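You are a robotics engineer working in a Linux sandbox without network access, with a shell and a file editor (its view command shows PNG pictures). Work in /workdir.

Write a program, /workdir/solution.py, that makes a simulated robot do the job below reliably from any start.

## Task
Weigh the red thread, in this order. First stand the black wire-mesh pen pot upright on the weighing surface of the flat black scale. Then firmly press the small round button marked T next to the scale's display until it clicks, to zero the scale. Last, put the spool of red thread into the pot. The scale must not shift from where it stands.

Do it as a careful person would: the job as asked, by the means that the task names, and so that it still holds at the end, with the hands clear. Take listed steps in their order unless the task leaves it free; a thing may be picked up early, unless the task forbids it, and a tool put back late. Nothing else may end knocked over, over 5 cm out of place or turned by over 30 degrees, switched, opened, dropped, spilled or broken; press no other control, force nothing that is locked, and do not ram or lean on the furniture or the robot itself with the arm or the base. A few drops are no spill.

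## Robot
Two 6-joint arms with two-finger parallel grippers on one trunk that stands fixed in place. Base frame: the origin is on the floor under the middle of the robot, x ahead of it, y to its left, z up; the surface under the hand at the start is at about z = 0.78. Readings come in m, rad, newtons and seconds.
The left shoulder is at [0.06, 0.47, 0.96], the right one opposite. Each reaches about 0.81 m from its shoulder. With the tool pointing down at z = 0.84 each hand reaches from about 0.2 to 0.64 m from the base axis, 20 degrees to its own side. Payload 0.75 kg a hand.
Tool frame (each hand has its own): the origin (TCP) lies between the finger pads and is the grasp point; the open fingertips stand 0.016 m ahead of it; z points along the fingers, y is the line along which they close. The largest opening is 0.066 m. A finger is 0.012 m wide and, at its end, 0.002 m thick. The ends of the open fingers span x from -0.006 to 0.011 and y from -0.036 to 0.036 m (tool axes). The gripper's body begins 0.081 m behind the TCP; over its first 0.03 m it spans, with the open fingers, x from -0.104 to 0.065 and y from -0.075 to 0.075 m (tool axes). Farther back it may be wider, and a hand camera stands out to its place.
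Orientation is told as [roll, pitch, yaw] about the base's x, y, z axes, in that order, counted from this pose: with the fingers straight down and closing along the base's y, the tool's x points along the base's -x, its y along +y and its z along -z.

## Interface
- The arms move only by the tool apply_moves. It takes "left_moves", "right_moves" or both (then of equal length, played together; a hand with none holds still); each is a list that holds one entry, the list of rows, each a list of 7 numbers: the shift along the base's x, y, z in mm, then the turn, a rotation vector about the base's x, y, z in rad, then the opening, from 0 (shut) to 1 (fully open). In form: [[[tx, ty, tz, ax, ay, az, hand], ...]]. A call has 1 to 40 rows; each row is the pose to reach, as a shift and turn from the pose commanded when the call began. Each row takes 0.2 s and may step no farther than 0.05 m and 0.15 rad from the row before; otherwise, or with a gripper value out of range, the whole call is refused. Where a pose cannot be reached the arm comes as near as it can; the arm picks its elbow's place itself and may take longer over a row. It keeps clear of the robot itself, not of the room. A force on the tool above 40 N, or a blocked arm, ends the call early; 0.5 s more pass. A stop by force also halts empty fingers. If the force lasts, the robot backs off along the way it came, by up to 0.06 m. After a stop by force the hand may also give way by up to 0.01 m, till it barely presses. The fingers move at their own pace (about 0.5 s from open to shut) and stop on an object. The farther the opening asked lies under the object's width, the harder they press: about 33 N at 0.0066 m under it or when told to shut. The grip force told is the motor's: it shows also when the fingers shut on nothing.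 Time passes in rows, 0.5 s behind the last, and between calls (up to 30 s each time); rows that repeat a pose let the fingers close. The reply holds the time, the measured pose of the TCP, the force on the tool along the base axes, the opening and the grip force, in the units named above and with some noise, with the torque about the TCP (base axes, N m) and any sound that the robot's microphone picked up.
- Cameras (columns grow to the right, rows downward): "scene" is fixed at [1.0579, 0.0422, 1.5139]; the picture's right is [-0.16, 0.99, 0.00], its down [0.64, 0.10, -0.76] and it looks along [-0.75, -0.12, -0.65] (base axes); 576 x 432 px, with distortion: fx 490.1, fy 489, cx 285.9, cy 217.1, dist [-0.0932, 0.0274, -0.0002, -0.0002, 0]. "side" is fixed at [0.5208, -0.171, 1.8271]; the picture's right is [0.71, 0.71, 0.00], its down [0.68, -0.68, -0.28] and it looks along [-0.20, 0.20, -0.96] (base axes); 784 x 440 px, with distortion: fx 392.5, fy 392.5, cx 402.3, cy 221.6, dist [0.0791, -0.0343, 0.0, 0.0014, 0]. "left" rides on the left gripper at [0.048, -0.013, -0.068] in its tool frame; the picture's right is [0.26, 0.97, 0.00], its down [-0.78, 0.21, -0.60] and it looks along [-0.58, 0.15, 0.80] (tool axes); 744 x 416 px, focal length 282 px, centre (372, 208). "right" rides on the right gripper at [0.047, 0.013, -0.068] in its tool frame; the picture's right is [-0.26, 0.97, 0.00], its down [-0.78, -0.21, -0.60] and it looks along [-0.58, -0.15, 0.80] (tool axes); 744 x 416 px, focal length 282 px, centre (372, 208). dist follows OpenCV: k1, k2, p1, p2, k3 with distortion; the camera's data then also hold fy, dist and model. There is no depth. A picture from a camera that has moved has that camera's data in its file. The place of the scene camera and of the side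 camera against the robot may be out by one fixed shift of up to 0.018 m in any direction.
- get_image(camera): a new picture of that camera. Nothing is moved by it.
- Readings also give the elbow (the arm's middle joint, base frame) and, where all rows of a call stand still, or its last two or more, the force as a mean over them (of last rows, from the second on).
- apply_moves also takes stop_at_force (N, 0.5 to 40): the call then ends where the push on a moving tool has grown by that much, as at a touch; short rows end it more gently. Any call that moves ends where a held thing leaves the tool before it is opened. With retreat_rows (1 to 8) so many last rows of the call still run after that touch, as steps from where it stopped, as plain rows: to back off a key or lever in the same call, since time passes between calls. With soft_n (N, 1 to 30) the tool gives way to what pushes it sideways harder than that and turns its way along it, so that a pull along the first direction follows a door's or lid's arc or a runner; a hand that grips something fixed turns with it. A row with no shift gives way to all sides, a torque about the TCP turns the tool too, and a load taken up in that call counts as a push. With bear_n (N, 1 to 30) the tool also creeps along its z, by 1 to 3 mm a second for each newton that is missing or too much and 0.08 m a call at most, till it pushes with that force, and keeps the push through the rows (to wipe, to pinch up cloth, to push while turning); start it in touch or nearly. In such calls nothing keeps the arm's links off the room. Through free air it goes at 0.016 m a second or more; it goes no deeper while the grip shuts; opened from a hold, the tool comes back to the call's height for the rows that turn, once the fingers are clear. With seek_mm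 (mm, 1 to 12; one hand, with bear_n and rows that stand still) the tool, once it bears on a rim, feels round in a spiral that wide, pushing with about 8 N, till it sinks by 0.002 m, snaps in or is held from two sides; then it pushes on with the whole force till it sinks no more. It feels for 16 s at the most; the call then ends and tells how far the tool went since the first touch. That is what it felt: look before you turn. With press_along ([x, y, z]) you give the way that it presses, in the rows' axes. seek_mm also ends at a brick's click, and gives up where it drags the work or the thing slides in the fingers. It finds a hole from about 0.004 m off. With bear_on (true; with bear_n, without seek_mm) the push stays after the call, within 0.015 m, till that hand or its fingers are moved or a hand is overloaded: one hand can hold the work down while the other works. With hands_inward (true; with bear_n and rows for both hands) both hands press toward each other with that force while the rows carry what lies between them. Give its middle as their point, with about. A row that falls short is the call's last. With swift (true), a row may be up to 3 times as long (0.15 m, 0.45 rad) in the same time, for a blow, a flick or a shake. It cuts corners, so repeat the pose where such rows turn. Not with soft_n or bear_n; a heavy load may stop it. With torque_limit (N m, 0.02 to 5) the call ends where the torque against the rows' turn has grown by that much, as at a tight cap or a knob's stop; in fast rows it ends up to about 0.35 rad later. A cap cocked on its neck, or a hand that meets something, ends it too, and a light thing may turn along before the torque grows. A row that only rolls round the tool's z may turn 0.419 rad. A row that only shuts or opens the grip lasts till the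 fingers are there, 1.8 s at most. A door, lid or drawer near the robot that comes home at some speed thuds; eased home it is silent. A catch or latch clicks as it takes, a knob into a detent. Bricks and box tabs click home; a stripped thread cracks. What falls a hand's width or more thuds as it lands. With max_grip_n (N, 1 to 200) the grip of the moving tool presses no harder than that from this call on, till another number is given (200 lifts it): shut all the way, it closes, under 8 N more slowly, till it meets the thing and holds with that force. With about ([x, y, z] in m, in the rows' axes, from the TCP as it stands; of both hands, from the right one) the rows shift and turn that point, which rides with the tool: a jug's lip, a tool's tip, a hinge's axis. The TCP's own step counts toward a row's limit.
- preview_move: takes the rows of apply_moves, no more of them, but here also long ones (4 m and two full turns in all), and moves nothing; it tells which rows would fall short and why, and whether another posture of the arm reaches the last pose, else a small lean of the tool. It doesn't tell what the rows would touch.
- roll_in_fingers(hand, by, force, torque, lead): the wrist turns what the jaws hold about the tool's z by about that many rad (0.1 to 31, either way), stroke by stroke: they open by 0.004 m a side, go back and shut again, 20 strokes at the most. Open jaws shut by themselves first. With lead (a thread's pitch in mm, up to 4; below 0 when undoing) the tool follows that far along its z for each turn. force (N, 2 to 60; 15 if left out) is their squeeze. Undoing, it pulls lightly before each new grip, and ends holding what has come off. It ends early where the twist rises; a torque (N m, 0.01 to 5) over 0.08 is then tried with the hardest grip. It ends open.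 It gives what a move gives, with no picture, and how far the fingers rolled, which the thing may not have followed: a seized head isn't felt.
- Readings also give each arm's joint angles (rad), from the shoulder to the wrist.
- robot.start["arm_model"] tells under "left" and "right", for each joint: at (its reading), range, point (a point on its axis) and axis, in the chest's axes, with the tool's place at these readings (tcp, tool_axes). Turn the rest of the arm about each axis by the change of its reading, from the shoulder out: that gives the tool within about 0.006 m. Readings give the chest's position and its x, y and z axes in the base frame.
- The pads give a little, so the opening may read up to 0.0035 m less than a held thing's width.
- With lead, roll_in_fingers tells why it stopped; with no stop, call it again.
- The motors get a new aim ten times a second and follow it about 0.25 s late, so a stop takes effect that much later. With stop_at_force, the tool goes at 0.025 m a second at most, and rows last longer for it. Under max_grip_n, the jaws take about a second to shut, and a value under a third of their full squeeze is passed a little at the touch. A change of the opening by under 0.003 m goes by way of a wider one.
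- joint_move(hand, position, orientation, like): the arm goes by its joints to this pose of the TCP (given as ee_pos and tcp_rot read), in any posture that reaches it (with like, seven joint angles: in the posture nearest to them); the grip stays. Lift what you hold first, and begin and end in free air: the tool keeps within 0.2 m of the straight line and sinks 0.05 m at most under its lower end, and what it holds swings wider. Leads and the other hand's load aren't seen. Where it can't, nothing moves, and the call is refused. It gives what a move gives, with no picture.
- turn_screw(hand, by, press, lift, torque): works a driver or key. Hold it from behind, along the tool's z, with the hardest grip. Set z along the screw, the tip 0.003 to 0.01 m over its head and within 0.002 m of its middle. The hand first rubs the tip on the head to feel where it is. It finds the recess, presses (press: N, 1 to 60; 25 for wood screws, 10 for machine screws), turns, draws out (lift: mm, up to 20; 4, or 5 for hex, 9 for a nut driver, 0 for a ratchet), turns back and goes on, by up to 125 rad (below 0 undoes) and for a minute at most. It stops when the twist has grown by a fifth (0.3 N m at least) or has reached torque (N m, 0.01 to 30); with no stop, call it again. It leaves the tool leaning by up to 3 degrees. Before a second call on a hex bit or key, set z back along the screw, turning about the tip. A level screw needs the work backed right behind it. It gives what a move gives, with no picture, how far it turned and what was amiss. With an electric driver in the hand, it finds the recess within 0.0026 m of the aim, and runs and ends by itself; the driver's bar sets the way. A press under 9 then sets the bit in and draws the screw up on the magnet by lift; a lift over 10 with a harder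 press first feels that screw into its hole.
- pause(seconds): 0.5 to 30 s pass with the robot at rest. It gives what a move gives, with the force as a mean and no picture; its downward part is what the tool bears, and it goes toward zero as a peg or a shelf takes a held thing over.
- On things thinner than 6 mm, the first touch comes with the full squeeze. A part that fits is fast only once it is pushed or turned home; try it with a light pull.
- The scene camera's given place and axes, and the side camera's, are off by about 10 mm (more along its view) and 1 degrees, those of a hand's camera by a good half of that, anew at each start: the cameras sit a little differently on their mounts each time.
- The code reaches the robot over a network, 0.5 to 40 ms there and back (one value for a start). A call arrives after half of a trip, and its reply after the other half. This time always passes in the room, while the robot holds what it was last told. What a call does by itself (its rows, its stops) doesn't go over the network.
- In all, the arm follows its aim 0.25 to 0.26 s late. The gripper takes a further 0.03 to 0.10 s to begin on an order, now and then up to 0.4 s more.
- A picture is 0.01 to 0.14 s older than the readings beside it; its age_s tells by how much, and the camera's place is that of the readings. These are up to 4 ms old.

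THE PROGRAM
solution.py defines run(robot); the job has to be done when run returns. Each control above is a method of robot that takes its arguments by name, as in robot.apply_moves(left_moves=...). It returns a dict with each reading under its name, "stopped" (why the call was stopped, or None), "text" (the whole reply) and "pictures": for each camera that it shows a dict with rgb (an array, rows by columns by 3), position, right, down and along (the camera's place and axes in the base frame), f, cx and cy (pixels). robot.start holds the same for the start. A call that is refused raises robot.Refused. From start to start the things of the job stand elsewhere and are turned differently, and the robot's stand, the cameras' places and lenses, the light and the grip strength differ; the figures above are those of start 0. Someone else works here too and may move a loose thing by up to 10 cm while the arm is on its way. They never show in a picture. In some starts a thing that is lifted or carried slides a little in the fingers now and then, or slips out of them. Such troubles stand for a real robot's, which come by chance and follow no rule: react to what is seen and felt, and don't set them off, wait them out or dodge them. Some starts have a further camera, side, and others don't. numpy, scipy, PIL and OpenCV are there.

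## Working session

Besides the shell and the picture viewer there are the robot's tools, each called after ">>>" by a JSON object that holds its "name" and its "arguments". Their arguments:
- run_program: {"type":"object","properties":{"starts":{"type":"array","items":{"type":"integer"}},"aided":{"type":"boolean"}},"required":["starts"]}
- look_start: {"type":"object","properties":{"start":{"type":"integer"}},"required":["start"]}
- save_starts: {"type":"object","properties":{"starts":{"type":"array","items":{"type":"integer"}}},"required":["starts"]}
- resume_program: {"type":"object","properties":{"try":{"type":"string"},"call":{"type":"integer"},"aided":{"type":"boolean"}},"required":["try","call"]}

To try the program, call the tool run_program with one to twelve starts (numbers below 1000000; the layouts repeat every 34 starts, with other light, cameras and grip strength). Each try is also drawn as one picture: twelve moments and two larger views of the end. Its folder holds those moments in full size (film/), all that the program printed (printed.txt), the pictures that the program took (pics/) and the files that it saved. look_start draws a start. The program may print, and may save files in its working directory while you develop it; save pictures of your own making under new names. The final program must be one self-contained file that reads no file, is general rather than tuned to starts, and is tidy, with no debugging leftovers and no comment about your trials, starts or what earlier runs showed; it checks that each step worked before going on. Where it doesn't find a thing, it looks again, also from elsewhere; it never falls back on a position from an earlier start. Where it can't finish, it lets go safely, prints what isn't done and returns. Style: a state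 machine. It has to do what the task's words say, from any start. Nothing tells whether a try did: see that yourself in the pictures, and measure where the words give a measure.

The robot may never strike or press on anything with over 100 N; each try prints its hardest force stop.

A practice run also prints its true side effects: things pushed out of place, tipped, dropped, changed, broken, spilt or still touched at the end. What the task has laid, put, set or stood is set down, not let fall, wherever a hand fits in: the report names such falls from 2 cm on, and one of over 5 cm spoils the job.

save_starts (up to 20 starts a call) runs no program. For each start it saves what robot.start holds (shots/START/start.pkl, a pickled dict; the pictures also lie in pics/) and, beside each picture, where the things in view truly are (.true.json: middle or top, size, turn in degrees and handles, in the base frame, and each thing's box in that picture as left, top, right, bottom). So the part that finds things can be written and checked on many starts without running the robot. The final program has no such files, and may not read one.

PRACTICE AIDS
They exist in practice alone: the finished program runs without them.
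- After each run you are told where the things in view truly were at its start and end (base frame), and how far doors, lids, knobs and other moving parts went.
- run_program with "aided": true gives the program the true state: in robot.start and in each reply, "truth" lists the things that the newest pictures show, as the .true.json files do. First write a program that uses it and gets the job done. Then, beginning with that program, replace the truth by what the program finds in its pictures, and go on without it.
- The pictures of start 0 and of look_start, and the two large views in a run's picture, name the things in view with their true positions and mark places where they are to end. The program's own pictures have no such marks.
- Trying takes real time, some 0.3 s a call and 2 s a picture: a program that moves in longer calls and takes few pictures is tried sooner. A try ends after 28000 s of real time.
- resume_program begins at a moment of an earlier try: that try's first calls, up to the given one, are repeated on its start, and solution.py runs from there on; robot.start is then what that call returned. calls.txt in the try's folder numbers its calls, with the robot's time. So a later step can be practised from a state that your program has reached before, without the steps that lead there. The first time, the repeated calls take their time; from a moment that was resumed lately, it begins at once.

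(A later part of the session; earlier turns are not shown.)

```bash
cd /workdir/dev; cat src/1_geometry.py src/3_arm.py src/4_plan.py
```

```text
"""Weigh the red thread: pot onto the scale, tare, spool into the pot.

Known shapes are fitted to the edges in the pictures.  Each hand camera is
calibrated on its own fingers, and each arm on the scale.  A state machine
(class Job) does the steps and checks each one before it goes on.
"""
from collections import Counter, namedtuple

import cv2
import numpy as np
from scipy.ndimage import map_coordinates
from scipy.spatial.transform import Rotation

# Lengths are in metres, angles in radians.
TABLE = 0.78
WORK_AREA = ((0.17, 0.78), (-0.76, 0.62))
STORAGE_LINE = 0.64   # tall things may be kept on the table beyond this x

# The scale in its own frame: origin in the middle of its top, display toward -y.
SCALE_TOP = TABLE + 0.018
SCALE_HALF, SCALE_CORNER = np.array([0.085, 0.110]), 0.0197
SCALE_BEVEL, SCALE_PLATE = 0.0025, 0.0044
DISPLAY, DISPLAY_HALF = np.array([0.0, -0.0862, 0.0]), np.array([0.031, 0.0125])
ZERO_WIDTH = 0.035   # the display's text is no wider than this with one digit
BUTTON = np.array([0.055, -0.086, 0.003])
PAN, PAN_HALF = np.array([0.0, 0.018, 0.0]), np.array([0.073, 0.070])

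POT_RADIUS, POT_BORE, POT_HEIGHT, POT_FLOOR = 0.040, 0.036, 0.098, 0.003
POT_RIM = (0.0393, 0.0947, 0.0017, 0.0036)   # a hoop: radius, height, half width, half height
POT_FOOT = (0.0390, 0.0050, 0.0009, 0.0047)

SPOOL_RADIUS, SPOOL_HALF = 0.014, 0.0215
THREAD_RADIUS, THREAD_HALF = 0.0124, 0.0154

# The grip frame has the tool's axes and its origin between the ends of the fingers.
UPPER_ARM, FOREARM, WRIST_TO_TCP = np.array([0.06, 0.0, 0.30]), 0.30, 0.1997
TCP_TO_TIP = np.array([0.005, 0.0, 0.0135])
MOVING_JOINTS = [0, 1, 3, 4, 5, 6]
FULL_GAP = 0.066
TIP_HALF_WIDTH, TIP_THICKNESS = 0.0049, 0.0021
FINGER_FRONT, FINGER_BACK, FINGER_INNER, FINGER_OUTER = 0.353, 0.210, 0.098, 0.414  # slopes
FINGER_ROOT = ((-0.030, -0.070), (0.013, -0.055), (0.020, -0.056), (0.025, -0.063),
               (0.025, -0.072), (0.017, -0.085))   # its profile in x and z

CLEAR_HEIGHT = SCALE_TOP + POT_HEIGHT + 0.035   # an empty hand travels above this
PINCH_DEPTH, PINCH_OPENING = 0.030, 0.036
SPOOL_GRIP_DEPTH, SPOOL_OPENING, SPOOL_RELEASE = 0.016, 0.050, 0.031

X, Y, Z = np.eye(3)
TOOL_DOWN = np.diag([-1.0, 1.0, -1.0])


# ------------------------------------------------------------------ geometry

def norm(v):
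    return np.linalg.norm(v, axis=-1)


def unit(v):
    return v / (norm(v)[..., None] + 1e-12)


def dot(a, b):
    return np.sum(a * b, axis=-1)


def turn(vector):
    return cv2.Rodrigues(np.asarray(vector, float))[0]


def turn_between(start, end):
    return Rotation.from_matrix(end @ start.T).as_rotvec()


def at_height(point, z):
    return np.array([point[0], point[1], z])


def heading_of(vector):
    return float(np.arctan2(vector[1], vector[0]))


def tool_axes(heading, lean=0.0):
    """The tool pointing down, its fingers leaning ahead along the heading."""
    return turn(heading * Z) @ turn(-lean * Y) @ TOOL_DOWN


class Pose(namedtuple("Pose", "p R")):
    def apply(self, points):
        return self.p + points @ self.R.T

    def local(self, points):
        return (points - self.p) @ self.R

    def then(self, other):
        return Pose(self.apply(other.p), self.R @ other.R)

    def inverse(self):
        return Pose(-self.p @ self.R, self.R.T)

    def shifted(self, shift):
        return Pose(self.p + shift, self.R)

    def nudged(self, step):
        return Pose(self.p + step[:3], turn(step[3:]) @ self.R)

    def toward(self, other, share):
        return self.nudged(share * np.r_[other.p - self.p, turn_between(self.R, other.R)])


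def upright(point):
    return Pose(np.asarray(point, float), np.eye(3))


class Chain:
    """Kinematics of one arm, from its six joints to the grip frame."""

    def __init__(self, name, start):
        self.sign = 1.0 if name == "right" else -1.0
        self.shoulder = start["chest position"] + np.array(start["arm_model"][name]["point"][1])
        self.limits = np.array(start["arm_model"][name]["range"])[MOVING_JOINTS]
        self.axes = np.array([self.sign * Z, Y, Y, self.sign * Z, Y, self.sign * Z])
        self.links = np.array([0 * Z, UPPER_ARM, FOREARM * Z, 0 * Z, 0 * Z,
                               WRIST_TO_TCP * Z + TCP_TO_TIP])

    def forward(self, joints):
        p, R = self.shoulder, np.eye(3)
        for angle, axis, link in zip(joints, self.axes, self.links):
            R = R @ turn(angle * axis)
            p = p + R @ link
        return Pose(p, R)

    def wrist(self, pose):
        return pose.apply(-self.links[-1]) - self.shoulder

    def inverse(self, pose):
        wrist = self.wrist(pose)
        upper, crank = norm(UPPER_ARM), np.arctan2(UPPER_ARM[0], UPPER_ARM[2])
        cosine = (wrist @ wrist - upper ** 2 - FOREARM ** 2) / (2 * upper * FOREARM)
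        bend = np.arccos(np.clip(cosine, -1.0, 0.995))
        rise = (np.arctan2(norm(wrist[:2]), wrist[2])
                - np.arctan2(FOREARM * np.sin(bend), upper + FOREARM * np.cos(bend)))
        waist = heading_of(wrist)
        M = (turn(waist * Z) @ turn((rise + bend) * Y)).T @ pose.R
        return np.array([self.sign * waist, rise - crank, bend + crank,
                         self.sign * np.arctan2(M[1, 2], M[0, 2]),
                         np.arccos(np.clip(M[2, 2], -1.0, 1.0)),
                         self.sign * np.arctan2(M[2, 1], -M[2, 0])])




# -------------------------------------------------------------------- the arms

class Stopped(Exception):
    """A move didn't get to its end."""


def refined(mean, covariance, misfit, noise):
    """One update of an iterated Kalman filter; also gives how surprising the news was."""
    values = mean
    for _ in range(3):
        residual = misfit(values)
        slopes = np.array([(misfit(values + 1e-5 * e) - residual) / 1e-5 for e in np.eye(len(mean))]).T
        news = -residual - slopes @ (mean - values)
        inverse = np.linalg.inv(slopes @ covariance @ slopes.T + noise)
        gain = covariance @ slopes.T @ inverse
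        values = mean + gain @ news
    return values, covariance - gain @ slopes @ covariance, news @ inverse @ news


class Arm:
    """An arm with its hand camera.  All poses are true poses of the grip frame."""

    def __init__(self, robot, name):
        self.robot, self.name = robot, name
        self.chain = Chain(name, robot.start)
        self.take_readings(robot.start)
        self.opening, self.clicked = FULL_GAP, False
        self.slack = np.full(6, 0.5)
        camera = Camera(robot.start["pictures"][name])
        self.told_mount = self.mount = self.chain.forward(self.joints).inverse().then(camera.pose)
        self.finger_views, self.mount_support = [View(camera)], 0.0
        self.belief, self.covariance = self.first_belief()

    def take_readings(self, reply):
        self.reply = reply
        self.joints = np.array(reply[self.name + "_joint angles"])[MOVING_JOINTS]
        self.gap = reply[self.name + "_finger_gap"]

    @property
    def pose(self):
        return self.chain.forward(self.joints + self.belief[:6])

    # Calibration: the belief holds the errors of the six joint readings and the scale's place.

    def first_belief(self):
        """The joints' errors may be some degrees, but together they shift the fingers little."""
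        def shift(values):
            return self.chain.forward(self.joints + values[:6]).p - self.chain.forward(self.joints).p

        covariance = spread(np.radians([1.5, 1.2, 1.8, 3.5, 2.0, 3.5]), 1.0, 1.0, 3.0)
        return refined(np.zeros(9), covariance, shift, spread([0.007] * 3))[:2]

    def learn_mount(self, camera):
        if self.gap > FULL_GAP - 0.002 and (self.mount_support < 0.9 or len(self.finger_views) < 3):
            self.finger_views.append(View(camera))
            mount, support = fit_mount(self.finger_views, self.told_mount, self.gap)
            if support > 0.7:
                self.mount, self.mount_support = mount, support

    def learn_from_scale(self, view, fit):
        """Takes in a sighting of the scale; gives the scale's pose as now believed."""
        seen_from = view.camera.pose

        def misfit(values):
            camera = self.chain.forward(self.joints + values[:6]).then(self.mount)
            camera = camera.nudged(values[9:])
            scale = seen_from.then(camera.inverse()).then(scale_pose(values[6:]))
            seen = sighted_scale(fit.values)
            return np.r_[scale.p - seen.p, turn_between(seen.R, scale.R)]

        for moved in (self.covariance[6, 6] > 0.1, True):
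            mean, covariance = np.r_[self.belief, np.zeros(6)], np.zeros((15, 15))
            covariance[:9, :9] = self.covariance
            covariance[9:, 9:] = spread([0.0010] * 3, [0.004] * 3)
            if moved:
                mean[6:9] = fit.values[[0, 1, 5]]
                covariance[6:9], covariance[:, 6:9] = 0, 0
                covariance[6:9, 6:9] = spread(0.05, 0.05, 0.3)
            mean, covariance, surprise = refined(mean, covariance, misfit, 9 * fit.covariance)
            if surprise < 30:
                self.belief, self.covariance = mean[:9], covariance[:9, :9]
                return scale_pose(self.belief[6:])
        return None

    def look(self):
        camera = Camera(self.robot.get_image(camera=self.name)["pictures"][self.name])
        self.learn_mount(camera)
        free = free_of_fingers(camera.moved_to(self.mount), self.gap)
        return View(camera.moved_to(self.pose.then(self.mount)), free)

    # Motion: a joint trails its command by its load and its friction.  The slack tells where it
    # stands in that band: 0 after turning down, 1 after turning up.

    def lag(self, joints, slack):
        pose = self.chain.forward(joints)
        elbow = (turn(joints[1] * Y) @ UPPER_ARM)[0]
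        wrist = norm(self.chain.wrist(pose)[:2])
        tool = norm((pose.p - self.chain.shoulder)[:2]) - wrist
        load = elbow + 0.7 * (wrist - elbow) + 0.2 * tool
        down = np.array([-3, -6 - 103 * load, -12, -2.5, -4 - 55 * tool, -3.5])
        up = np.array([3, 3 - 22 * load, 3, 2.5, 2.5 - 25 * tool, 3.5])
        return (down + slack * (up - down)) / 1000

    def command(self, joints, slack):
        pose = self.chain.forward(joints + self.lag(joints, slack))
        return Pose(pose.apply(-TCP_TO_TIP), pose.R)

    def play(self, commands):
        """Sends commanded TCP poses as rows; the first pose is the one that is in force."""
        rows = [[*(1000 * (pose.p - commands[0].p)), *turn_between(commands[0].R, pose.R),
                 self.opening / FULL_GAP] for pose in commands[1:] + commands[-1:] * 2]
        reply = self.robot.apply_moves(**{self.name + "_moves": [np.array(rows).tolist()]})
        self.take_readings(reply)
        self.clicked |= "click" in reply.get("heard", "")
        if reply["stopped"]:
            self.slack = np.full(6, 0.5)
            raise Stopped(reply["stopped"])

    def move(self, *goals, step=0.025):
        """Goes straight from goal to goal."""
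        path = list(path_through([self.pose, *goals], step, 0.085))
        for first in range(0, len(path), 24):
            joints, commands = self.joints, [self.command(self.joints, self.slack)]
            for pose in path[first:first + 24]:
                previous, joints = joints, self.chain.inverse(pose) - self.belief[:6]
                self.slack = np.clip(self.slack + (joints - previous) / 0.004, 0, 1)
                commands.append(self.command(joints, self.slack))
            self.play([commands[0], *path_through(commands, 0.048, 0.14)][:39])

    def reach(self, goal, within=0.003, step=0.008):
        """Moves to the goal and corrects what is left over."""
        for _ in range(3):
            self.move(goal, step=step)
            if norm(self.pose.p - goal.p) < within:
                return
        if norm(self.pose.p - goal.p) > 0.008:
            raise Stopped("the hand is held back")

    def push_down(self):
        """One short step down; gives whether something held the hand back."""
        start = self.pose
        self.play([start, start.shifted(-0.002 * Z), start.shifted(-0.004 * Z)])
        return start.p[2] - self.pose.p[2] < 0.0014

    def feel_down(self, steps):
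        return any(self.push_down() for _ in range(steps))

    def grip(self, opening):
        self.opening = opening
        self.play([self.pose] * 4)


def path_through(poses, step, angle):
    for start, goal in zip(poses, poses[1:]):
        steps = max(norm(goal.p - start.p) / step, norm(turn_between(start.R, goal.R)) / angle)
        count = max(int(np.ceil(steps)), 1)
        yield from (start.toward(goal, (k + 1) / count) for k in range(count))


# -------------------------------------------------------------------- planning

Obstacle = namedtuple("Obstacle", "centre radius top")
Plan = namedtuple("Plan", "cost arm pose goal", defaults=(None, None, None))

HAND_BODY = np.array([[x, y, -0.0945] for x in np.linspace(-0.109, 0.060, 8)
                      for y in np.linspace(-0.075, 0.075, 7)]
                     + [[x, y, -0.072] for x in (0.04, 0.065) for y in (-0.03, 0.0, 0.03)])


def hand_points(gap):
    return np.vstack([finger_corners(gap, side, back) for side in (1, -1)
                      for back in np.arange(0, 0.08, 0.002)] + [HAND_BODY])


def spool_points(pose):
    return pose.apply(np.vstack([SPOOL_RADIUS * circle(16) + end * SPOOL_HALF * Z for end in (1, -1)]))


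def pot_points(pose):
    return pose.apply(np.vstack([POT_RADIUS * circle(24) + z * Z for z in (0.0, POT_HEIGHT)]))


def lowest_point(pose):
    return min(pose.p[2], pose.apply(HAND_BODY)[:, 2].min())


def clearance(points, obstacles):
    return min((np.maximum(norm(points[:, :2] - centre[:2]) - radius, points[:, 2] - top).min()
                for centre, radius, top in obstacles), default=1.0)


def penalty(value, harmless, limit):
    """0 on the harmless side, growing to 1 at the limit, without end beyond it."""
    share = max((value - harmless) / (limit - harmless), 0.0)
    return share ** 2 if share <= 1 else np.inf


def strain(arm, pose):
    """How awkward the pose is for the arm."""
    wrist, joints = arm.chain.wrist(pose), arm.chain.inverse(pose)
    room = np.minimum(joints - arm.chain.limits[:, 0], arm.chain.limits[:, 1] - joints).min()
    return (6 * penalty(norm(wrist), 0.48, 0.58) + 4 * penalty(norm(wrist[:2]), 0.25, 0.10)
            + 4 * penalty(joints[4], 0.7, 0.2) + 2 * penalty(room, 0.4, 0.1)
            + 0.3 * joints[3] ** 2 + 0.3 * joints[5] ** 2)


def overhang(pose):
    """The cost of the hand's body reaching in among the things at the back of the table."""
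    return (max(pose.apply(HAND_BODY)[:, 0].max() - STORAGE_LINE, 0.0) / 0.015) ** 2


def stances(arm, point, leans, spins=range(-90, 91, 15)):
    """Axes of the tool at a point: leaning by so many degrees, spun from the arm's own heading."""
    heading = heading_of(point - arm.chain.shoulder)
    return [tool_axes(heading + np.radians(spin), np.radians(lean)) for lean in leans for spin in spins]


def lean_of(axes):
    return float(np.arctan2(-axes[2, 0], -axes[2, 2]))


def backed_off(pose, distance):
    return pose.shifted(-distance * pose.R[:, 2])


def cheapest(plans):
    return min(plans, key=lambda plan: plan.cost, default=Plan(np.inf))


def plan_view(arm, point, distance, lean, spin=0):
    """A pose from which the hand camera has the point between the fingers."""
    sight = unit(0.0135 * X - arm.mount.p)
    wanted = stances(arm, point, [lean], [spin])[0]
    plans = []
    for axes in stances(arm, point, range(-20, 56, 5), range(-60, 61, 15)):
        pose = Pose(point - axes @ (arm.mount.p + distance * sight), axes)
        pose = pose.shifted(max(CLEAR_HEIGHT - lowest_point(pose), 0.0) * Z)
        cost = strain(arm, pose) + overhang(pose) + 6 * norm(turn_between(wanted, axes)) ** 2
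        plans.append(Plan(cost, arm, pose))
    return cheapest(plans)


def pinch_pose(arm, foot, axes):
    """The fingers on the pot's wall, on the side from which their camera sees into the pot.

    Leaning fingers go less deep and farther round, so that the inner one fits the curved wall.
    """
    lean = lean_of(axes)
    depth = min(PINCH_DEPTH, 0.02 / max(np.tan(lean), 0.1))
    ahead = (0.3 + 0.6 * lean) * depth * np.tan(lean)
    aside = arm.chain.sign * np.sqrt(((POT_RADIUS + POT_BORE) / 2) ** 2 - ahead ** 2)
    across = axes[:, 1]
    return Pose(foot + (POT_HEIGHT - depth) * Z + aside * across + ahead * np.cross(across, Z), axes)


def plan_pinch(arm, foot, lean):
    poses = (pinch_pose(arm, foot, axes) for axes in stances(arm, foot, [lean], range(-50, 51, 10)))
    return cheapest(Plan(strain(arm, pose.shifted(0.025 * Z)), arm, pose, foot) for pose in poses)


def plan_carry(arm, start, goals):
    """Where to pinch the pot at the start, and where to stand it: goals are (place, cost)."""
    plans = []
    for lean in range(5, 46, 5):
        pick = plan_pinch(arm, start, lean)
        if pick.cost < np.inf:
            cost, goal = min(((plan_pinch(arm, place, lean).cost + extra, place) for place, extra in goals),
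                             key=lambda item: item[0])
            plans.append(Plan(pick.cost + cost + 10 * penalty(lean, 15, 45), arm, pick.pose, goal))
    return cheapest(plans)


def plan_press(arm, button, obstacles):
    """The shut fingers with their lowest corner on the button."""
    hand, plans = hand_points(0.0), []
    for axes in stances(arm, button, range(0, 41, 5)):
        lean = lean_of(axes)
        pose = Pose(button - axes[:, 0] * TIP_HALF_WIDTH * min(lean / 0.25, 0.8), axes)
        room = clearance(pose.apply(hand), obstacles)
        plans.append(Plan(strain(arm, pose) + 8 * penalty(room, 0.04, 0.005) + 4 * lean ** 2, arm, pose))
    return cheapest(plans)


def spool_grasps(arm, spool):
    """Poses and their costs: on the upper end of a standing spool, or across a lying one."""
    if spool.R[2, 2] > 0.5:
        for axes in stances(arm, spool.p, range(5, 46, 5)):
            yield Pose(spool.p + (SPOOL_HALF - SPOOL_GRIP_DEPTH) * Z, axes), 10 * (lean_of(axes) - 0.25) ** 2
        return
    for along in (spool.R[:, 2], -spool.R[:, 2]):
        for lean in np.radians(np.arange(-10, 41, 5)):
            pose = Pose(spool.p - 0.006 * along - 0.004 * Z, tool_axes(heading_of(along), lean))
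            yield pose, 10 * (lean - 0.6) ** 2


def plan_spool_grasp(arm, spool, obstacles):
    hand, plans = hand_points(SPOOL_OPENING), []
    for pose, cost in spool_grasps(arm, spool):
        room = min(clearance(backed_off(pose, back).apply(hand), obstacles) for back in (0.0, 0.025, 0.05))
        plans.append(Plan(cost + strain(arm, pose) + overhang(pose) + 8 * penalty(room, 0.03, 0.002),
                          arm, pose))
    return cheapest(plans)


def plan_insertion(arm, foot, held):
    """The pose that takes the spool (held: its pose in the grip frame) deepest into the pot."""
    hand, plans = hand_points(SPOOL_RELEASE), []
    for axes in stances(arm, foot, range(0, 41, 4), range(-30, 31, 15)):
        spool = spool_points(held) @ axes.T
        points = np.vstack([hand @ axes.T, spool])
        for depth in np.arange(0.06, 0.0, -0.001):
            centre, radius = cv2.minEnclosingCircle(np.float32(points[points[:, 2] < depth, :2]))
            if radius < POT_BORE - 0.002:
                pose = Pose(foot + np.r_[np.negative(centre), POT_HEIGHT - depth], axes)
                fall = POT_HEIGHT - POT_FLOOR - depth + spool[:, 2].min()
                plans.append(Plan(strain(arm, pose.shifted(0.02 * Z)) + fall / 0.002, arm, pose))
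                break
    return cheapest(plans)
```

```bash
cd /workdir/dev; cat src/2_vision.py
```

```text
# ------------------------------------------------------------------- pictures

class Camera:
    def __init__(self, picture, pose=None):
        self.picture = picture
        self.pose = pose or Pose(np.array(picture["position"], float),
                                 np.array([picture[k] for k in ("right", "down", "along")], float).T)
        self.focal = np.array([picture["f"], picture.get("fy", picture["f"])], float)
        self.centre = np.array([picture["cx"], picture["cy"]], float)
        self.dist = np.array(picture.get("dist", np.zeros(5)), float)

    def moved_to(self, pose):
        return Camera(self.picture, pose)

    def project(self, points):
        local = self.pose.local(points)
        flat = local[..., :2] / np.maximum(local[..., 2:], 1e-3)
        if self.dist.any():
            k1, k2, p1, p2, k3 = self.dist
            r2 = np.minimum(dot(flat, flat), 1.8)[..., None]
            flat = (flat * (1 + r2 * (k1 + r2 * (k2 + r2 * k3)) + 2 * (flat @ [p2, p1])[..., None])
                    + r2 * [p2, p1])
        return flat * self.focal + self.centre

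    def rays(self, pixels):
        flat = (np.reshape(pixels, (-1, 1, 2)) - self.centre) / self.focal
        flat = cv2.undistortPoints(flat, np.eye(3), self.dist).reshape(-1, 2)
        return unit(np.c_[flat, np.ones(len(flat))] @ self.pose.R.T)

    def on_level(self, pixels, z):
        rays = self.rays(pixels)
        return self.pose.p + rays * ((z - self.pose.p[2]) / np.minimum(rays[:, 2:], -1e-3))


class View:
    """A picture with its camera and the pixels that the fingers leave free."""

    def __init__(self, camera, free=None):
        self.camera = camera
        self.rgb = np.asarray(camera.picture["rgb"], np.float32)
        self.grey = cv2.GaussianBlur(np.log(self.rgb.mean(axis=2) + 20), (0, 0), 0.9)
        self.free = np.ones(self.grey.shape, np.uint8) if free is None else free

    def shows(self, pixels):
        limit = np.array(self.grey.shape[::-1]) - 3
        inside = np.all((pixels > 2) & (pixels < limit), axis=-1)
        index = np.clip(pixels, 0, limit).astype(int)
        return inside & (self.free[index[..., 1], index[..., 0]] > 0)

    def colour_excess(self, channel):
        """How far one colour channel exceeds the other two, with the table taken as white."""
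        rgb = cv2.GaussianBlur(self.rgb, (0, 0), 0.7) + 12
        bright = self.grey >= np.percentile(self.grey, 75)
        rgb = rgb * (np.median(rgb[bright]) / np.median(rgb[bright], axis=0))
        first, second = np.moveaxis(np.delete(rgb, channel, axis=2), 2, 0)
        excess = rgb[..., channel] - np.maximum(first, second) - 0.7 * abs(first - second)
        return (excess / rgb[..., channel]).astype(np.float32)

    def from_above(self, image, grid, z):
        """The image as it would lie on the level z, and where that is in view."""
        pixels = self.camera.project(np.dstack([grid, np.full(grid.shape[:2], z)]))
        maps = np.clip(pixels, -1e4, 1e4).astype(np.float32)
        flat = cv2.remap(image, maps, None, cv2.INTER_LINEAR, borderMode=cv2.BORDER_REPLICATE)
        return flat, self.shows(pixels)


def sample(image, pixels):
    return map_coordinates(image, [pixels[..., 1], pixels[..., 0]], order=1, mode="nearest")


# ---------------------------------------------------------------- edge fitting

# Points on an outline, its direction there, the way to its bright side, and which should show.
Edges = namedtuple("Edges", "points tangents normals expected")
Fit = namedtuple("Fit", "values covariance support seen")


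def edges_of(points, tangents, normals, expected=True):
    points = np.asarray(points, float)
    return Edges(points, np.broadcast_to(tangents, points.shape),
                 np.broadcast_to(normals, points.shape), np.broadcast_to(expected, len(points)))


def joined(parts):
    return Edges(*map(np.concatenate, zip(*parts)))


def placed(edges, pose):
    return Edges(pose.apply(edges.points), edges.tangents @ pose.R.T, edges.normals @ pose.R.T,
                 edges.expected)


def in_picture(camera, edges):
    pixels = camera.project(edges.points)
    along = unit(camera.project(edges.points + 1e-4 * edges.tangents) - pixels)
    across = along[:, ::-1] * [-1, 1]
    bright = camera.project(edges.points + 1e-4 * edges.normals) - pixels
    return pixels, along, across * np.sign(dot(across, bright))[:, None]


def find_edges(image, pixels, along, across, radius):
    """For each point, the offset and the strength of the best dark-to-bright step nearby."""
    offsets = np.arange(-radius - 0.5, radius + 0.6, 0.5)
    spots = pixels[:, None] + offsets[:, None] * across[:, None]
    profile = np.mean([sample(image, spots + k * along[:, None]) for k in (-1.5, 0, 1.5)], axis=0)
    slope = np.gradient(profile, 0.5, axis=1)
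    best = 1 + np.argmax((slope * np.exp(-0.5 * (offsets / radius) ** 2))[:, 1:-1], axis=1)
    before, peak, after = (slope[np.arange(len(best)), best + k] for k in (-1, 0, 1))
    fine = np.clip((after - before) / (2 * (2 * peak - before - after) + 1e-9), -1, 1)
    return offsets[best] + 0.5 * fine, peak


def fit_edges(view, image, sight, mean, covariance, radii, start=None, floor=0.04):
    """Most likely values, given a Gaussian prior; sight(values) gives a camera and edges."""
    root = np.linalg.cholesky(covariance)
    white = np.zeros(len(mean)) if start is None else np.linalg.solve(root, start - mean)
    normal = identity = np.eye(len(mean))
    for radius in radii:
        values = mean + root @ white
        camera, edges = sight(values)
        pixels, along, across = in_picture(camera, edges)
        offsets, strength = find_edges(image, pixels, along, across, radius)
        usable = edges.expected & view.shows(pixels + offsets[:, None] * across) & (strength > floor)
        trials = (sight(values + 0.002 * column) for column in root.T)
        slopes = np.array([dot(c.project(e.points) - pixels, across) / 0.002 for c, e in trials]).T
        step = np.zeros(len(mean))
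        for width in np.geomspace(radius, 0.4 + 0.15 * radius, 5):
            weights = usable / (1 + ((offsets - slopes @ step) / width) ** 2) ** 2
            normal = slopes.T @ (weights[:, None] * slopes) + identity
            step = np.linalg.solve(normal, slopes.T @ (weights * offsets) - white)
        white = white + step
    values = mean + root @ white
    return Fit(values, root @ np.linalg.inv(normal) @ root.T,
               *edge_support(view, image, *sight(values), floor))


def edge_support(view, image, camera, edges, floor):
    """The share of the edge points in view that lie on a like edge, and the share in view."""
    pixels, along, across = in_picture(camera, edges)
    shown = edges.expected & view.shows(pixels)
    slack = 1.0 + 0.0006 * camera.focal[0] / np.median(norm(edges.points - camera.pose.p))
    offsets, strength = find_edges(image, pixels, along, across, 2.3 * slack)
    found = pixels + offsets[:, None] * across
    askew = abs(sample(image, found + along) - sample(image, found - along)) / 2
    good = shown & (abs(offsets) < slack) & (strength > floor) & (askew < 0.45 * strength)
    return good.sum() / max(shown.sum(), 1), shown.mean()


def merit(fit):
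    return fit.support * np.sqrt(fit.seen)


def spread(*deviations):
    return np.diag(np.square(np.hstack(deviations)))


class EdgeMap:
    """Edge directions on a level, seen from above, for searching outlines over the table."""

    STEP = 0.0025

    def __init__(self, view, z, area):
        fine = table_grid(area, self.STEP / 2)
        rows, columns = fine.shape[0] // 2, fine.shape[1] // 2
        fine = fine[:2 * rows, :2 * columns]
        flat, shown = view.from_above(view.grey, fine, z)
        self.grid, flat, shown = (cv2.resize(np.float32(a), (columns, rows),
                                             interpolation=cv2.INTER_AREA) for a in (fine, flat, shown))
        slope = np.dstack(np.gradient(cv2.GaussianBlur(flat, (0, 0), 0.7)))
        shown = cv2.erode(shown, np.ones((3, 3), np.uint8)) > 0.99
        self.field = np.float32(slope / (norm(slope)[..., None] + 0.06) * shown[..., None])

    def match(self, edges, blur=0.0):
        """For each place, how well the edges fit when their origin lies there."""
        half = int(abs(edges.points[:, :2]).max() / self.STEP) + 3
        kernel = np.zeros((2 * half + 1, 2 * half + 1, 2), np.float32)
        index = np.round(edges.points[:, :2] / self.STEP).astype(int) + half
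        np.add.at(kernel, tuple(index.T), edges.normals[:, :2] / len(index))
        if blur:
            kernel = cv2.GaussianBlur(kernel, (0, 0), blur)
        return sum(cv2.filter2D(self.field[..., k], -1, kernel[..., k],
                                borderType=cv2.BORDER_CONSTANT) for k in (0, 1))


def table_grid(area, step):
    return np.dstack(np.meshgrid(*(np.arange(*span, step) for span in area), indexing="ij"))


def bare_table(view, grid):
    """Which points of the grid show plain, bright table."""
    flat, shown = view.from_above(view.grey, grid, TABLE)
    slope = norm(np.dstack(np.gradient(cv2.GaussianBlur(flat, (0, 0), 0.7))))
    return shown & (slope < 0.04) & (flat > np.percentile(view.grey, 85) - 0.3)


def peaks(score, count, apart=12):
    score = score.copy()
    for _ in range(count):
        row, column = np.unravel_index(score.argmax(), score.shape)
        yield row, column
        score[max(row - apart, 0):row + apart, max(column - apart, 0):column + apart] = -np.inf


# ---------------------------------------------------------------- the fingers

def finger_edges(gap):
    back = np.linspace(0.002, 0.030, 15)[:, None]
    parts = []
    for side in (1, -1):
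        front = np.array([-FINGER_FRONT, side * FINGER_INNER, -1])
        outer = np.array([FINGER_BACK, side * FINGER_OUTER, -1])
        corner = side * gap / 2 * Y
        parts += [edges_of(corner - TIP_HALF_WIDTH * X + back * front, front, -X),
                  edges_of(corner + [TIP_HALF_WIDTH, side * TIP_THICKNESS, 0] + back * outer,
                           outer, X + side * Y),
                  edges_of(corner + np.linspace(-0.003, 0.003, 7)[:, None] * X, X, Z)]
    return joined(parts)


def finger_corners(gap, side, back):
    """The finger's cross-section so far behind its end."""
    return np.array([[x, side * (gap / 2 + y), -back]
                     for x in (-TIP_HALF_WIDTH - FINGER_FRONT * back, TIP_HALF_WIDTH + FINGER_BACK * back)
                     for y in (FINGER_INNER * back, TIP_THICKNESS + FINGER_OUTER * back)])


def free_of_fingers(camera, gap):
    """Pixels that the fingers don't cover, for a camera given in the grip frame."""
    covered = np.zeros(camera.picture["rgb"].shape[:2], np.uint8)
    for side in (1, -1):
        blade = np.vstack([finger_corners(gap, side, back) for back in (0.0, 0.065)])
        root = np.array([[x, side * (gap / 2 + y), z] for y in (0.006, 0.026) for x, z in FINGER_ROOT])
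        for corners in (blade, root):
            pixels = np.clip(camera.project(corners), -5000, 5000).astype(np.int32)
            cv2.fillConvexPoly(covered, cv2.convexHull(pixels), 1)
    return 1 - cv2.dilate(covered, np.ones((9, 9), np.uint8))


def fit_mount(views, mount, gap):
    """The hand camera's pose in the grip frame, from pictures of the open fingers."""
    brightest = np.max([view.grey for view in views], axis=0)
    view, edges = View(views[0].camera), finger_edges(gap)
    camera = view.camera.moved_to(mount)
    _, _, across = in_picture(camera, edges)
    steps = np.arange(-0.016, 0.0161, 0.001)
    shifts = np.stack(np.meshgrid(steps, steps, 1.5 * steps[::2]), -1).reshape(-1, 3) @ mount.R.T
    pixels = camera.project(edges.points - shifts[:, None])
    rise = sample(brightest, pixels + 3 * across) - sample(brightest, pixels - 3 * across)
    start = np.r_[shifts[np.minimum(rise, 0.6).sum(axis=1).argmax()], 0, 0, 0]
    fit = fit_edges(view, brightest, lambda v: (camera.moved_to(mount.nudged(v)), edges),
                    np.zeros(6), spread([0.008] * 3, [0.005] * 3), (5, 3, 2, 2), start)
    return mount.nudged(fit.values), fit.support


# ------------------------------------------------------------------ the scale

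def scale_outline():
    rim, display = [], []
    for quarter in range(4):
        R = turn(quarter * np.pi / 2 * Z)
        wide, long = np.roll(SCALE_HALF, quarter) - SCALE_CORNER
        angles = np.r_[np.zeros(22), np.linspace(0, np.pi / 2, 6)[1:-1]]
        out = np.c_[np.cos(angles), np.sin(angles), 0 * angles]
        core = wide * X + np.r_[np.linspace(-long, long, 22), [long] * 4][:, None] * Y
        rim.append(placed(edges_of(core + SCALE_CORNER * out, np.cross(Z, out), out), Pose(0 * Z, R)))
        wide, long = np.roll(DISPLAY_HALF, quarter)
        line = wide * X + np.arange(-long + 0.003, long - 0.002, 0.004)[:, None] * Y
        display.append(placed(edges_of(line, Y, -X), Pose(DISPLAY, R)))
    return joined(rim), joined(display)


SCALE_RIM, DISPLAY_FRAME = scale_outline()


def scale_pose(values):
    return Pose(at_height(values, SCALE_TOP), turn(values[2] * Z))


def scale_edges(pose, eye):
    """The outline as seen from the eye; on the sides that face it, the plate's lower edge."""
    facing = np.clip(dot(pose.local(eye) - SCALE_RIM.points, SCALE_RIM.normals) / 0.01, 0, 1)
    rim = SCALE_RIM._replace(points=SCALE_RIM.points - SCALE_PLATE * facing[:, None] * Z)
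    return placed(joined([rim, DISPLAY_FRAME]), pose.shifted(-SCALE_BEVEL * Z))


def beyond_scale(scale, points):
    """How far points lie outside the scale's outline, seen from above (below 0 inside)."""
    excess = abs(scale.local(points)[..., :2]) - (SCALE_HALF - SCALE_CORNER)
    return norm(np.maximum(excess, 0)) + np.minimum(excess.max(axis=-1), 0) - SCALE_CORNER


def scale_candidates(view, area=WORK_AREA, count=3):
    """Likely values of (x, y, yaw) for the scale."""
    edge_map = EdgeMap(view, SCALE_TOP, area)
    outline = joined([SCALE_RIM, DISPLAY_FRAME])
    yaws = np.radians(np.arange(0, 360, 5))
    scores = np.array([edge_map.match(placed(outline, Pose(0 * Z, turn(yaw * Z))), 1.2) for yaw in yaws])
    for place in peaks(scores.max(axis=0), count):
        best = scores[:, place[0], place[1]].argmax()
        for yaw in (yaws[best], yaws[best] - np.pi):
            yield np.r_[edge_map.grid[place], yaw]


def sighted_scale(values):
    return Pose(values[:3], turn(np.r_[values[3:5], 0]) @ turn(values[5] * Z))


def fit_scale(view, guess, radii):
    """The scale's place, tilt and yaw, as a view shows them whose camera may be somewhat off."""
    mean = np.r_[at_height(guess, SCALE_TOP), 0, 0, guess[2]]
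    sight_line = np.r_[unit(mean[:3] - view.camera.pose.p), 0, 0, 0]
    covariance = spread(0.02, 0.02, 0.002, 0.04, 0.04, 0.1) + np.outer(sight_line, sight_line) * 0.015 ** 2
    return fit_edges(view, view.grey,
                     lambda v: (view.camera, scale_edges(sighted_scale(v), view.camera.pose.p)),
                     mean, covariance, radii, floor=0.03)


def find_scale(view, area=WORK_AREA):
    radii = (4, 3, 2, 2) if view.camera.pose.p[2] - TABLE > 0.5 else (12, 8, 5, 3, 2, 2)
    return max((fit_scale(view, guess, radii) for guess in scale_candidates(view, area)), key=merit)


def shows_zero(view, scale):
    """Whether the display's text is as short as "0 g"; None where it can't be read."""
    grid = table_grid([(-half + 0.003, half - 0.003) for half in DISPLAY_HALF], 0.0005)
    pixels = view.camera.project(scale.apply(DISPLAY + np.dstack([grid, 0 * grid[..., 0] - SCALE_BEVEL])))
    if not view.shows(pixels).all():
        return None
    grey = sample(view.grey, pixels)
    ink = np.percentile(grey, 92, axis=1) - np.percentile(grey, 8, axis=1)
    if ink.max() < 0.15:
        return None
    written = grid[ink > 0.5 * ink.max(), 0, 0]
    return bool(np.ptp(written) < ZERO_WIDTH)


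# -------------------------------------------------------------------- the pot

def circle(count):
    angles = np.linspace(0, 2 * np.pi, count, endpoint=False)
    return np.c_[np.cos(angles), np.sin(angles), 0 * angles]


def hoop_edges(hoop, eye, side):
    """The outer (side 1) or inner (side -1) contour of a hoop about the z axis."""
    radius, height, half_width, half_height = hoop
    out = circle(60)
    middle, tangents = radius * out + height * Z, np.cross(Z, out)
    normals = side * unit(np.cross(tangents, eye - middle)) * np.sign(eye[2] - height)
    bulge = np.hypot(half_width * dot(normals, out), half_height * normals[:, 2])
    return edges_of(middle + bulge[:, None] * normals, tangents, normals)


def where_sight_ends(eye, points, z):
    rays = points - eye
    return eye + rays * ((z - eye[2]) / np.minimum(rays[:, 2:], -1e-4))


def pot_edges(pose, eye, scale=None):
    """The rim and the foot, where they stand against something brighter; origin under the foot."""
    local_eye = pose.local(eye)
    rim = joined([hoop_edges(POT_RIM, local_eye, side) for side in (1, -1)])
    behind = where_sight_ends(local_eye, rim.points, POT_FOOT[1])
    rim = rim._replace(expected=norm(behind[:, :2]) > POT_RADIUS + 0.004)
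    edges = placed(joined([rim, hoop_edges(POT_FOOT, local_eye, 1)]), pose)
    if scale is None:
        return edges
    clear = beyond_scale(scale, where_sight_ends(eye, edges.points, SCALE_TOP)) > 0.006
    return edges._replace(expected=edges.expected & clear)


def fit_pot(view, pose, deviations, radii, scale=None):
    """The pot's pose near the given one; deviations are of its shift and its tilt."""
    def pot(values):
        return pose.nudged(np.r_[values, 0])

    fit = fit_edges(view, view.grey,
                    lambda v: (view.camera, pot_edges(pot(v), view.camera.pose.p, scale)),
                    np.zeros(5), spread(deviations), radii)
    return fit._replace(values=pot(fit.values))


def find_pot(view, area=WORK_AREA, foot=TABLE, scale=None, doubt=0.012):
    """The best fit of an upright pot; doubt is how far the camera's height may be off."""
    out = circle(90)
    ring = joined([edges_of((POT_RIM[0] + side * 0.0035) * out, X, side * out) for side in (1, -1)])
    rim_map = EdgeMap(view, foot + POT_RIM[1], area)
    score = cv2.dilate(rim_map.match(ring), np.ones((3, 3), np.uint8))
    if foot == TABLE:
        disc = edges_of((POT_FOOT[0] + 0.002) * out, X, out)
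        score += 0.7 * cv2.dilate(EdgeMap(view, foot + POT_FOOT[1], area).match(disc, 1.0),
                                  np.ones((3, 3), np.uint8))
    fits = []
    for place in peaks(score, 3):
        pose = upright(at_height(rim_map.grid[place], foot))
        reach = 0.006 * view.camera.focal[0] / norm(pose.p + POT_HEIGHT * Z - view.camera.pose.p)
        fits.append(fit_pot(view, pose, [0.01, 0.01, doubt, 3 * doubt, 3 * doubt],
                            np.geomspace(max(reach, 2), 2, 5), scale))
    return max(fits, key=merit)


def fit_held_pot(view, pose, scale):
    """The pot in the fingers, where it may have slid down and swung."""
    return max((fit_pot(view, pose.shifted(-slid * Z), [0.004] * 3 + [0.05] * 2, (14, 9, 6, 4, 3), scale)
                for slid in np.arange(0, 0.03, 0.004)), key=merit)


# ----------------------------------------------------------------- the spools

def shows_thread(eye, rays):
    """Whether rays, in the spool's frame, end on its thread."""
    a, b = dot(rays[:, :2], rays[:, :2]) + 1e-12, rays[:, :2] @ eye[:2]
    root = b * b - a * (eye[:2] @ eye[:2] - THREAD_RADIUS ** 2)
    depth = (-b - np.sqrt(np.maximum(root, 0))) / a
    hit = (root > 0) & (abs(eye[2] + depth * rays[:, 2]) < THREAD_HALF)
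    if abs(eye[2]) > THREAD_HALF:
        depth = (np.sign(eye[2]) * THREAD_HALF - eye[2]) / (rays[:, 2:] + 1e-12)
        hit &= norm(eye[:2] + depth * rays[:, :2]) > SPOOL_RADIUS
    return hit


def thread_edges(pose, eye):
    """The border of the thread as seen from the eye; origin in the spool's middle."""
    eye = pose.local(eye)
    out = circle(40)
    parts = [edges_of(radius * out + end * THREAD_HALF * Z, np.cross(Z, out), -end * Z)
             for radius in (THREAD_RADIUS, SPOOL_RADIUS) for end in (1, -1)]
    aside = np.arccos(min(THREAD_RADIUS / norm(eye[:2]), 1.0))
    for angle in heading_of(eye) + np.array([aside, -aside]):
        edge = turn(angle * Z) @ X
        parts.append(edges_of(THREAD_RADIUS * edge + np.linspace(-1, 1, 14)[:, None] * THREAD_HALF * Z,
                              Z, -edge))
    edges = joined(parts)
    rays = edges.points - eye
    across = unit(np.cross(edges.tangents, rays))
    across *= 0.0004 * np.sign(dot(across, edges.normals))[:, None]
    border = shows_thread(eye, rays + across) & ~shows_thread(eye, rays - across)
    return placed(edges._replace(expected=border), pose)


def spool_overlap(view, pose, pixels, coloured):
    """Slide the spool level onto a coloured patch; gives its pose and the share of overlap."""
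    rays, drawn = view.camera.rays(pixels), np.zeros(len(pixels), bool)
    for _ in range(4):
        drawn = shows_thread(pose.local(view.camera.pose.p), rays @ pose.R)
        if not drawn.any():
            break
        seen, modelled = view.camera.on_level([pixels[coloured].mean(0), pixels[drawn].mean(0)],
                                              pose.p[2])
        pose = pose.shifted(seen - modelled)
    return pose, (drawn & coloured).sum() / (drawn | coloured).sum()


def find_spools(view, channel, scale=None, doubt=0.004):
    """Fits of spools with thread of that colour, standing or lying, the best first."""
    excess = view.colour_excess(channel)
    level = 0.27 if channel == 0 else 0.12
    count, labels, stats, centres = cv2.connectedComponentsWithStats(
        np.uint8(excess > level) * view.free)
    fits = []
    for label in range(1, count):
        place = view.camera.on_level(centres[label], TABLE + SPOOL_RADIUS)[0]
        radius = SPOOL_RADIUS * view.camera.focal[0] / max(view.camera.pose.local(place)[2], 0.02)
        if not (in_area(place, WORK_AREA) and 0.25 < stats[label, 4] / radius ** 2 < 12):
            continue
        steps = np.arange(-3.2 * radius, 3.2 * radius, max(1.0, radius / 10))
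        pixels = np.round(centres[label] + np.stack(np.meshgrid(steps, steps), -1).reshape(-1, 2))
        pixels = pixels[view.shows(pixels)]
        half = 0.5 * np.percentile(excess[labels == label], 70)
        coloured = sample(excess, pixels) > max(half, 0.7 * level)
        if coloured.sum() < 4:
            continue
        floor = SCALE_TOP if scale is not None and beyond_scale(scale, place) < 0 else TABLE
        guesses = [upright(at_height(place, floor + SPOOL_HALF))]
        guesses += [Pose(at_height(place, floor + SPOOL_RADIUS), turn(yaw * Z) @ turn(np.pi / 2 * Y))
                    for yaw in np.arange(8) * np.pi / 8]
        found = [spool_overlap(view, guess, pixels, coloured) for guess in guesses]
        pose, overlap = max(found, key=lambda item: item[1] + 0.08 * item[0].R[2, 2])
        if radius > 9 and overlap > 0.4:
            pose = fit_thread(view, excess, pose, radius, doubt)
        fits.append(Fit(pose, None, overlap, radius))
    return sorted(fits, key=lambda fit: -fit.support)


def fit_thread(view, excess, pose, radius, doubt):
    def spool(values):
        return pose.nudged(np.r_[values[:3], 0, 0, values[3]])

    fit = fit_edges(view, excess, lambda v: (view.camera, thread_edges(spool(v), view.camera.pose.p)),
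                    np.zeros(4), spread(0.005, 0.005, doubt, 0.3), (radius / 4, 2, 2), floor=0.02)
    return spool(fit.values)


def shows_red_in(view, pot):
    """Whether red thread shows where a spool on the pot's floor would be."""
    inside = pot.apply(np.vstack([POT_BORE * circle(24) + z * Z for z in (0.0, 2 * SPOOL_HALF)]))
    region = np.zeros(view.grey.shape, np.uint8)
    cv2.fillConvexPoly(region, cv2.convexHull(np.int32(view.camera.project(inside))), 1)
    radius = SPOOL_RADIUS * view.camera.focal[0] / norm(pot.p - view.camera.pose.p)
    return (region * view.free * (view.colour_excess(0) > 0.18)).sum() > 0.3 * radius ** 2


def in_area(point, area):
    return all(low < value < high for value, (low, high) in zip(point, area))


def around(point, half):
    return tuple((value - half, value + half) for value in point[:2])
```

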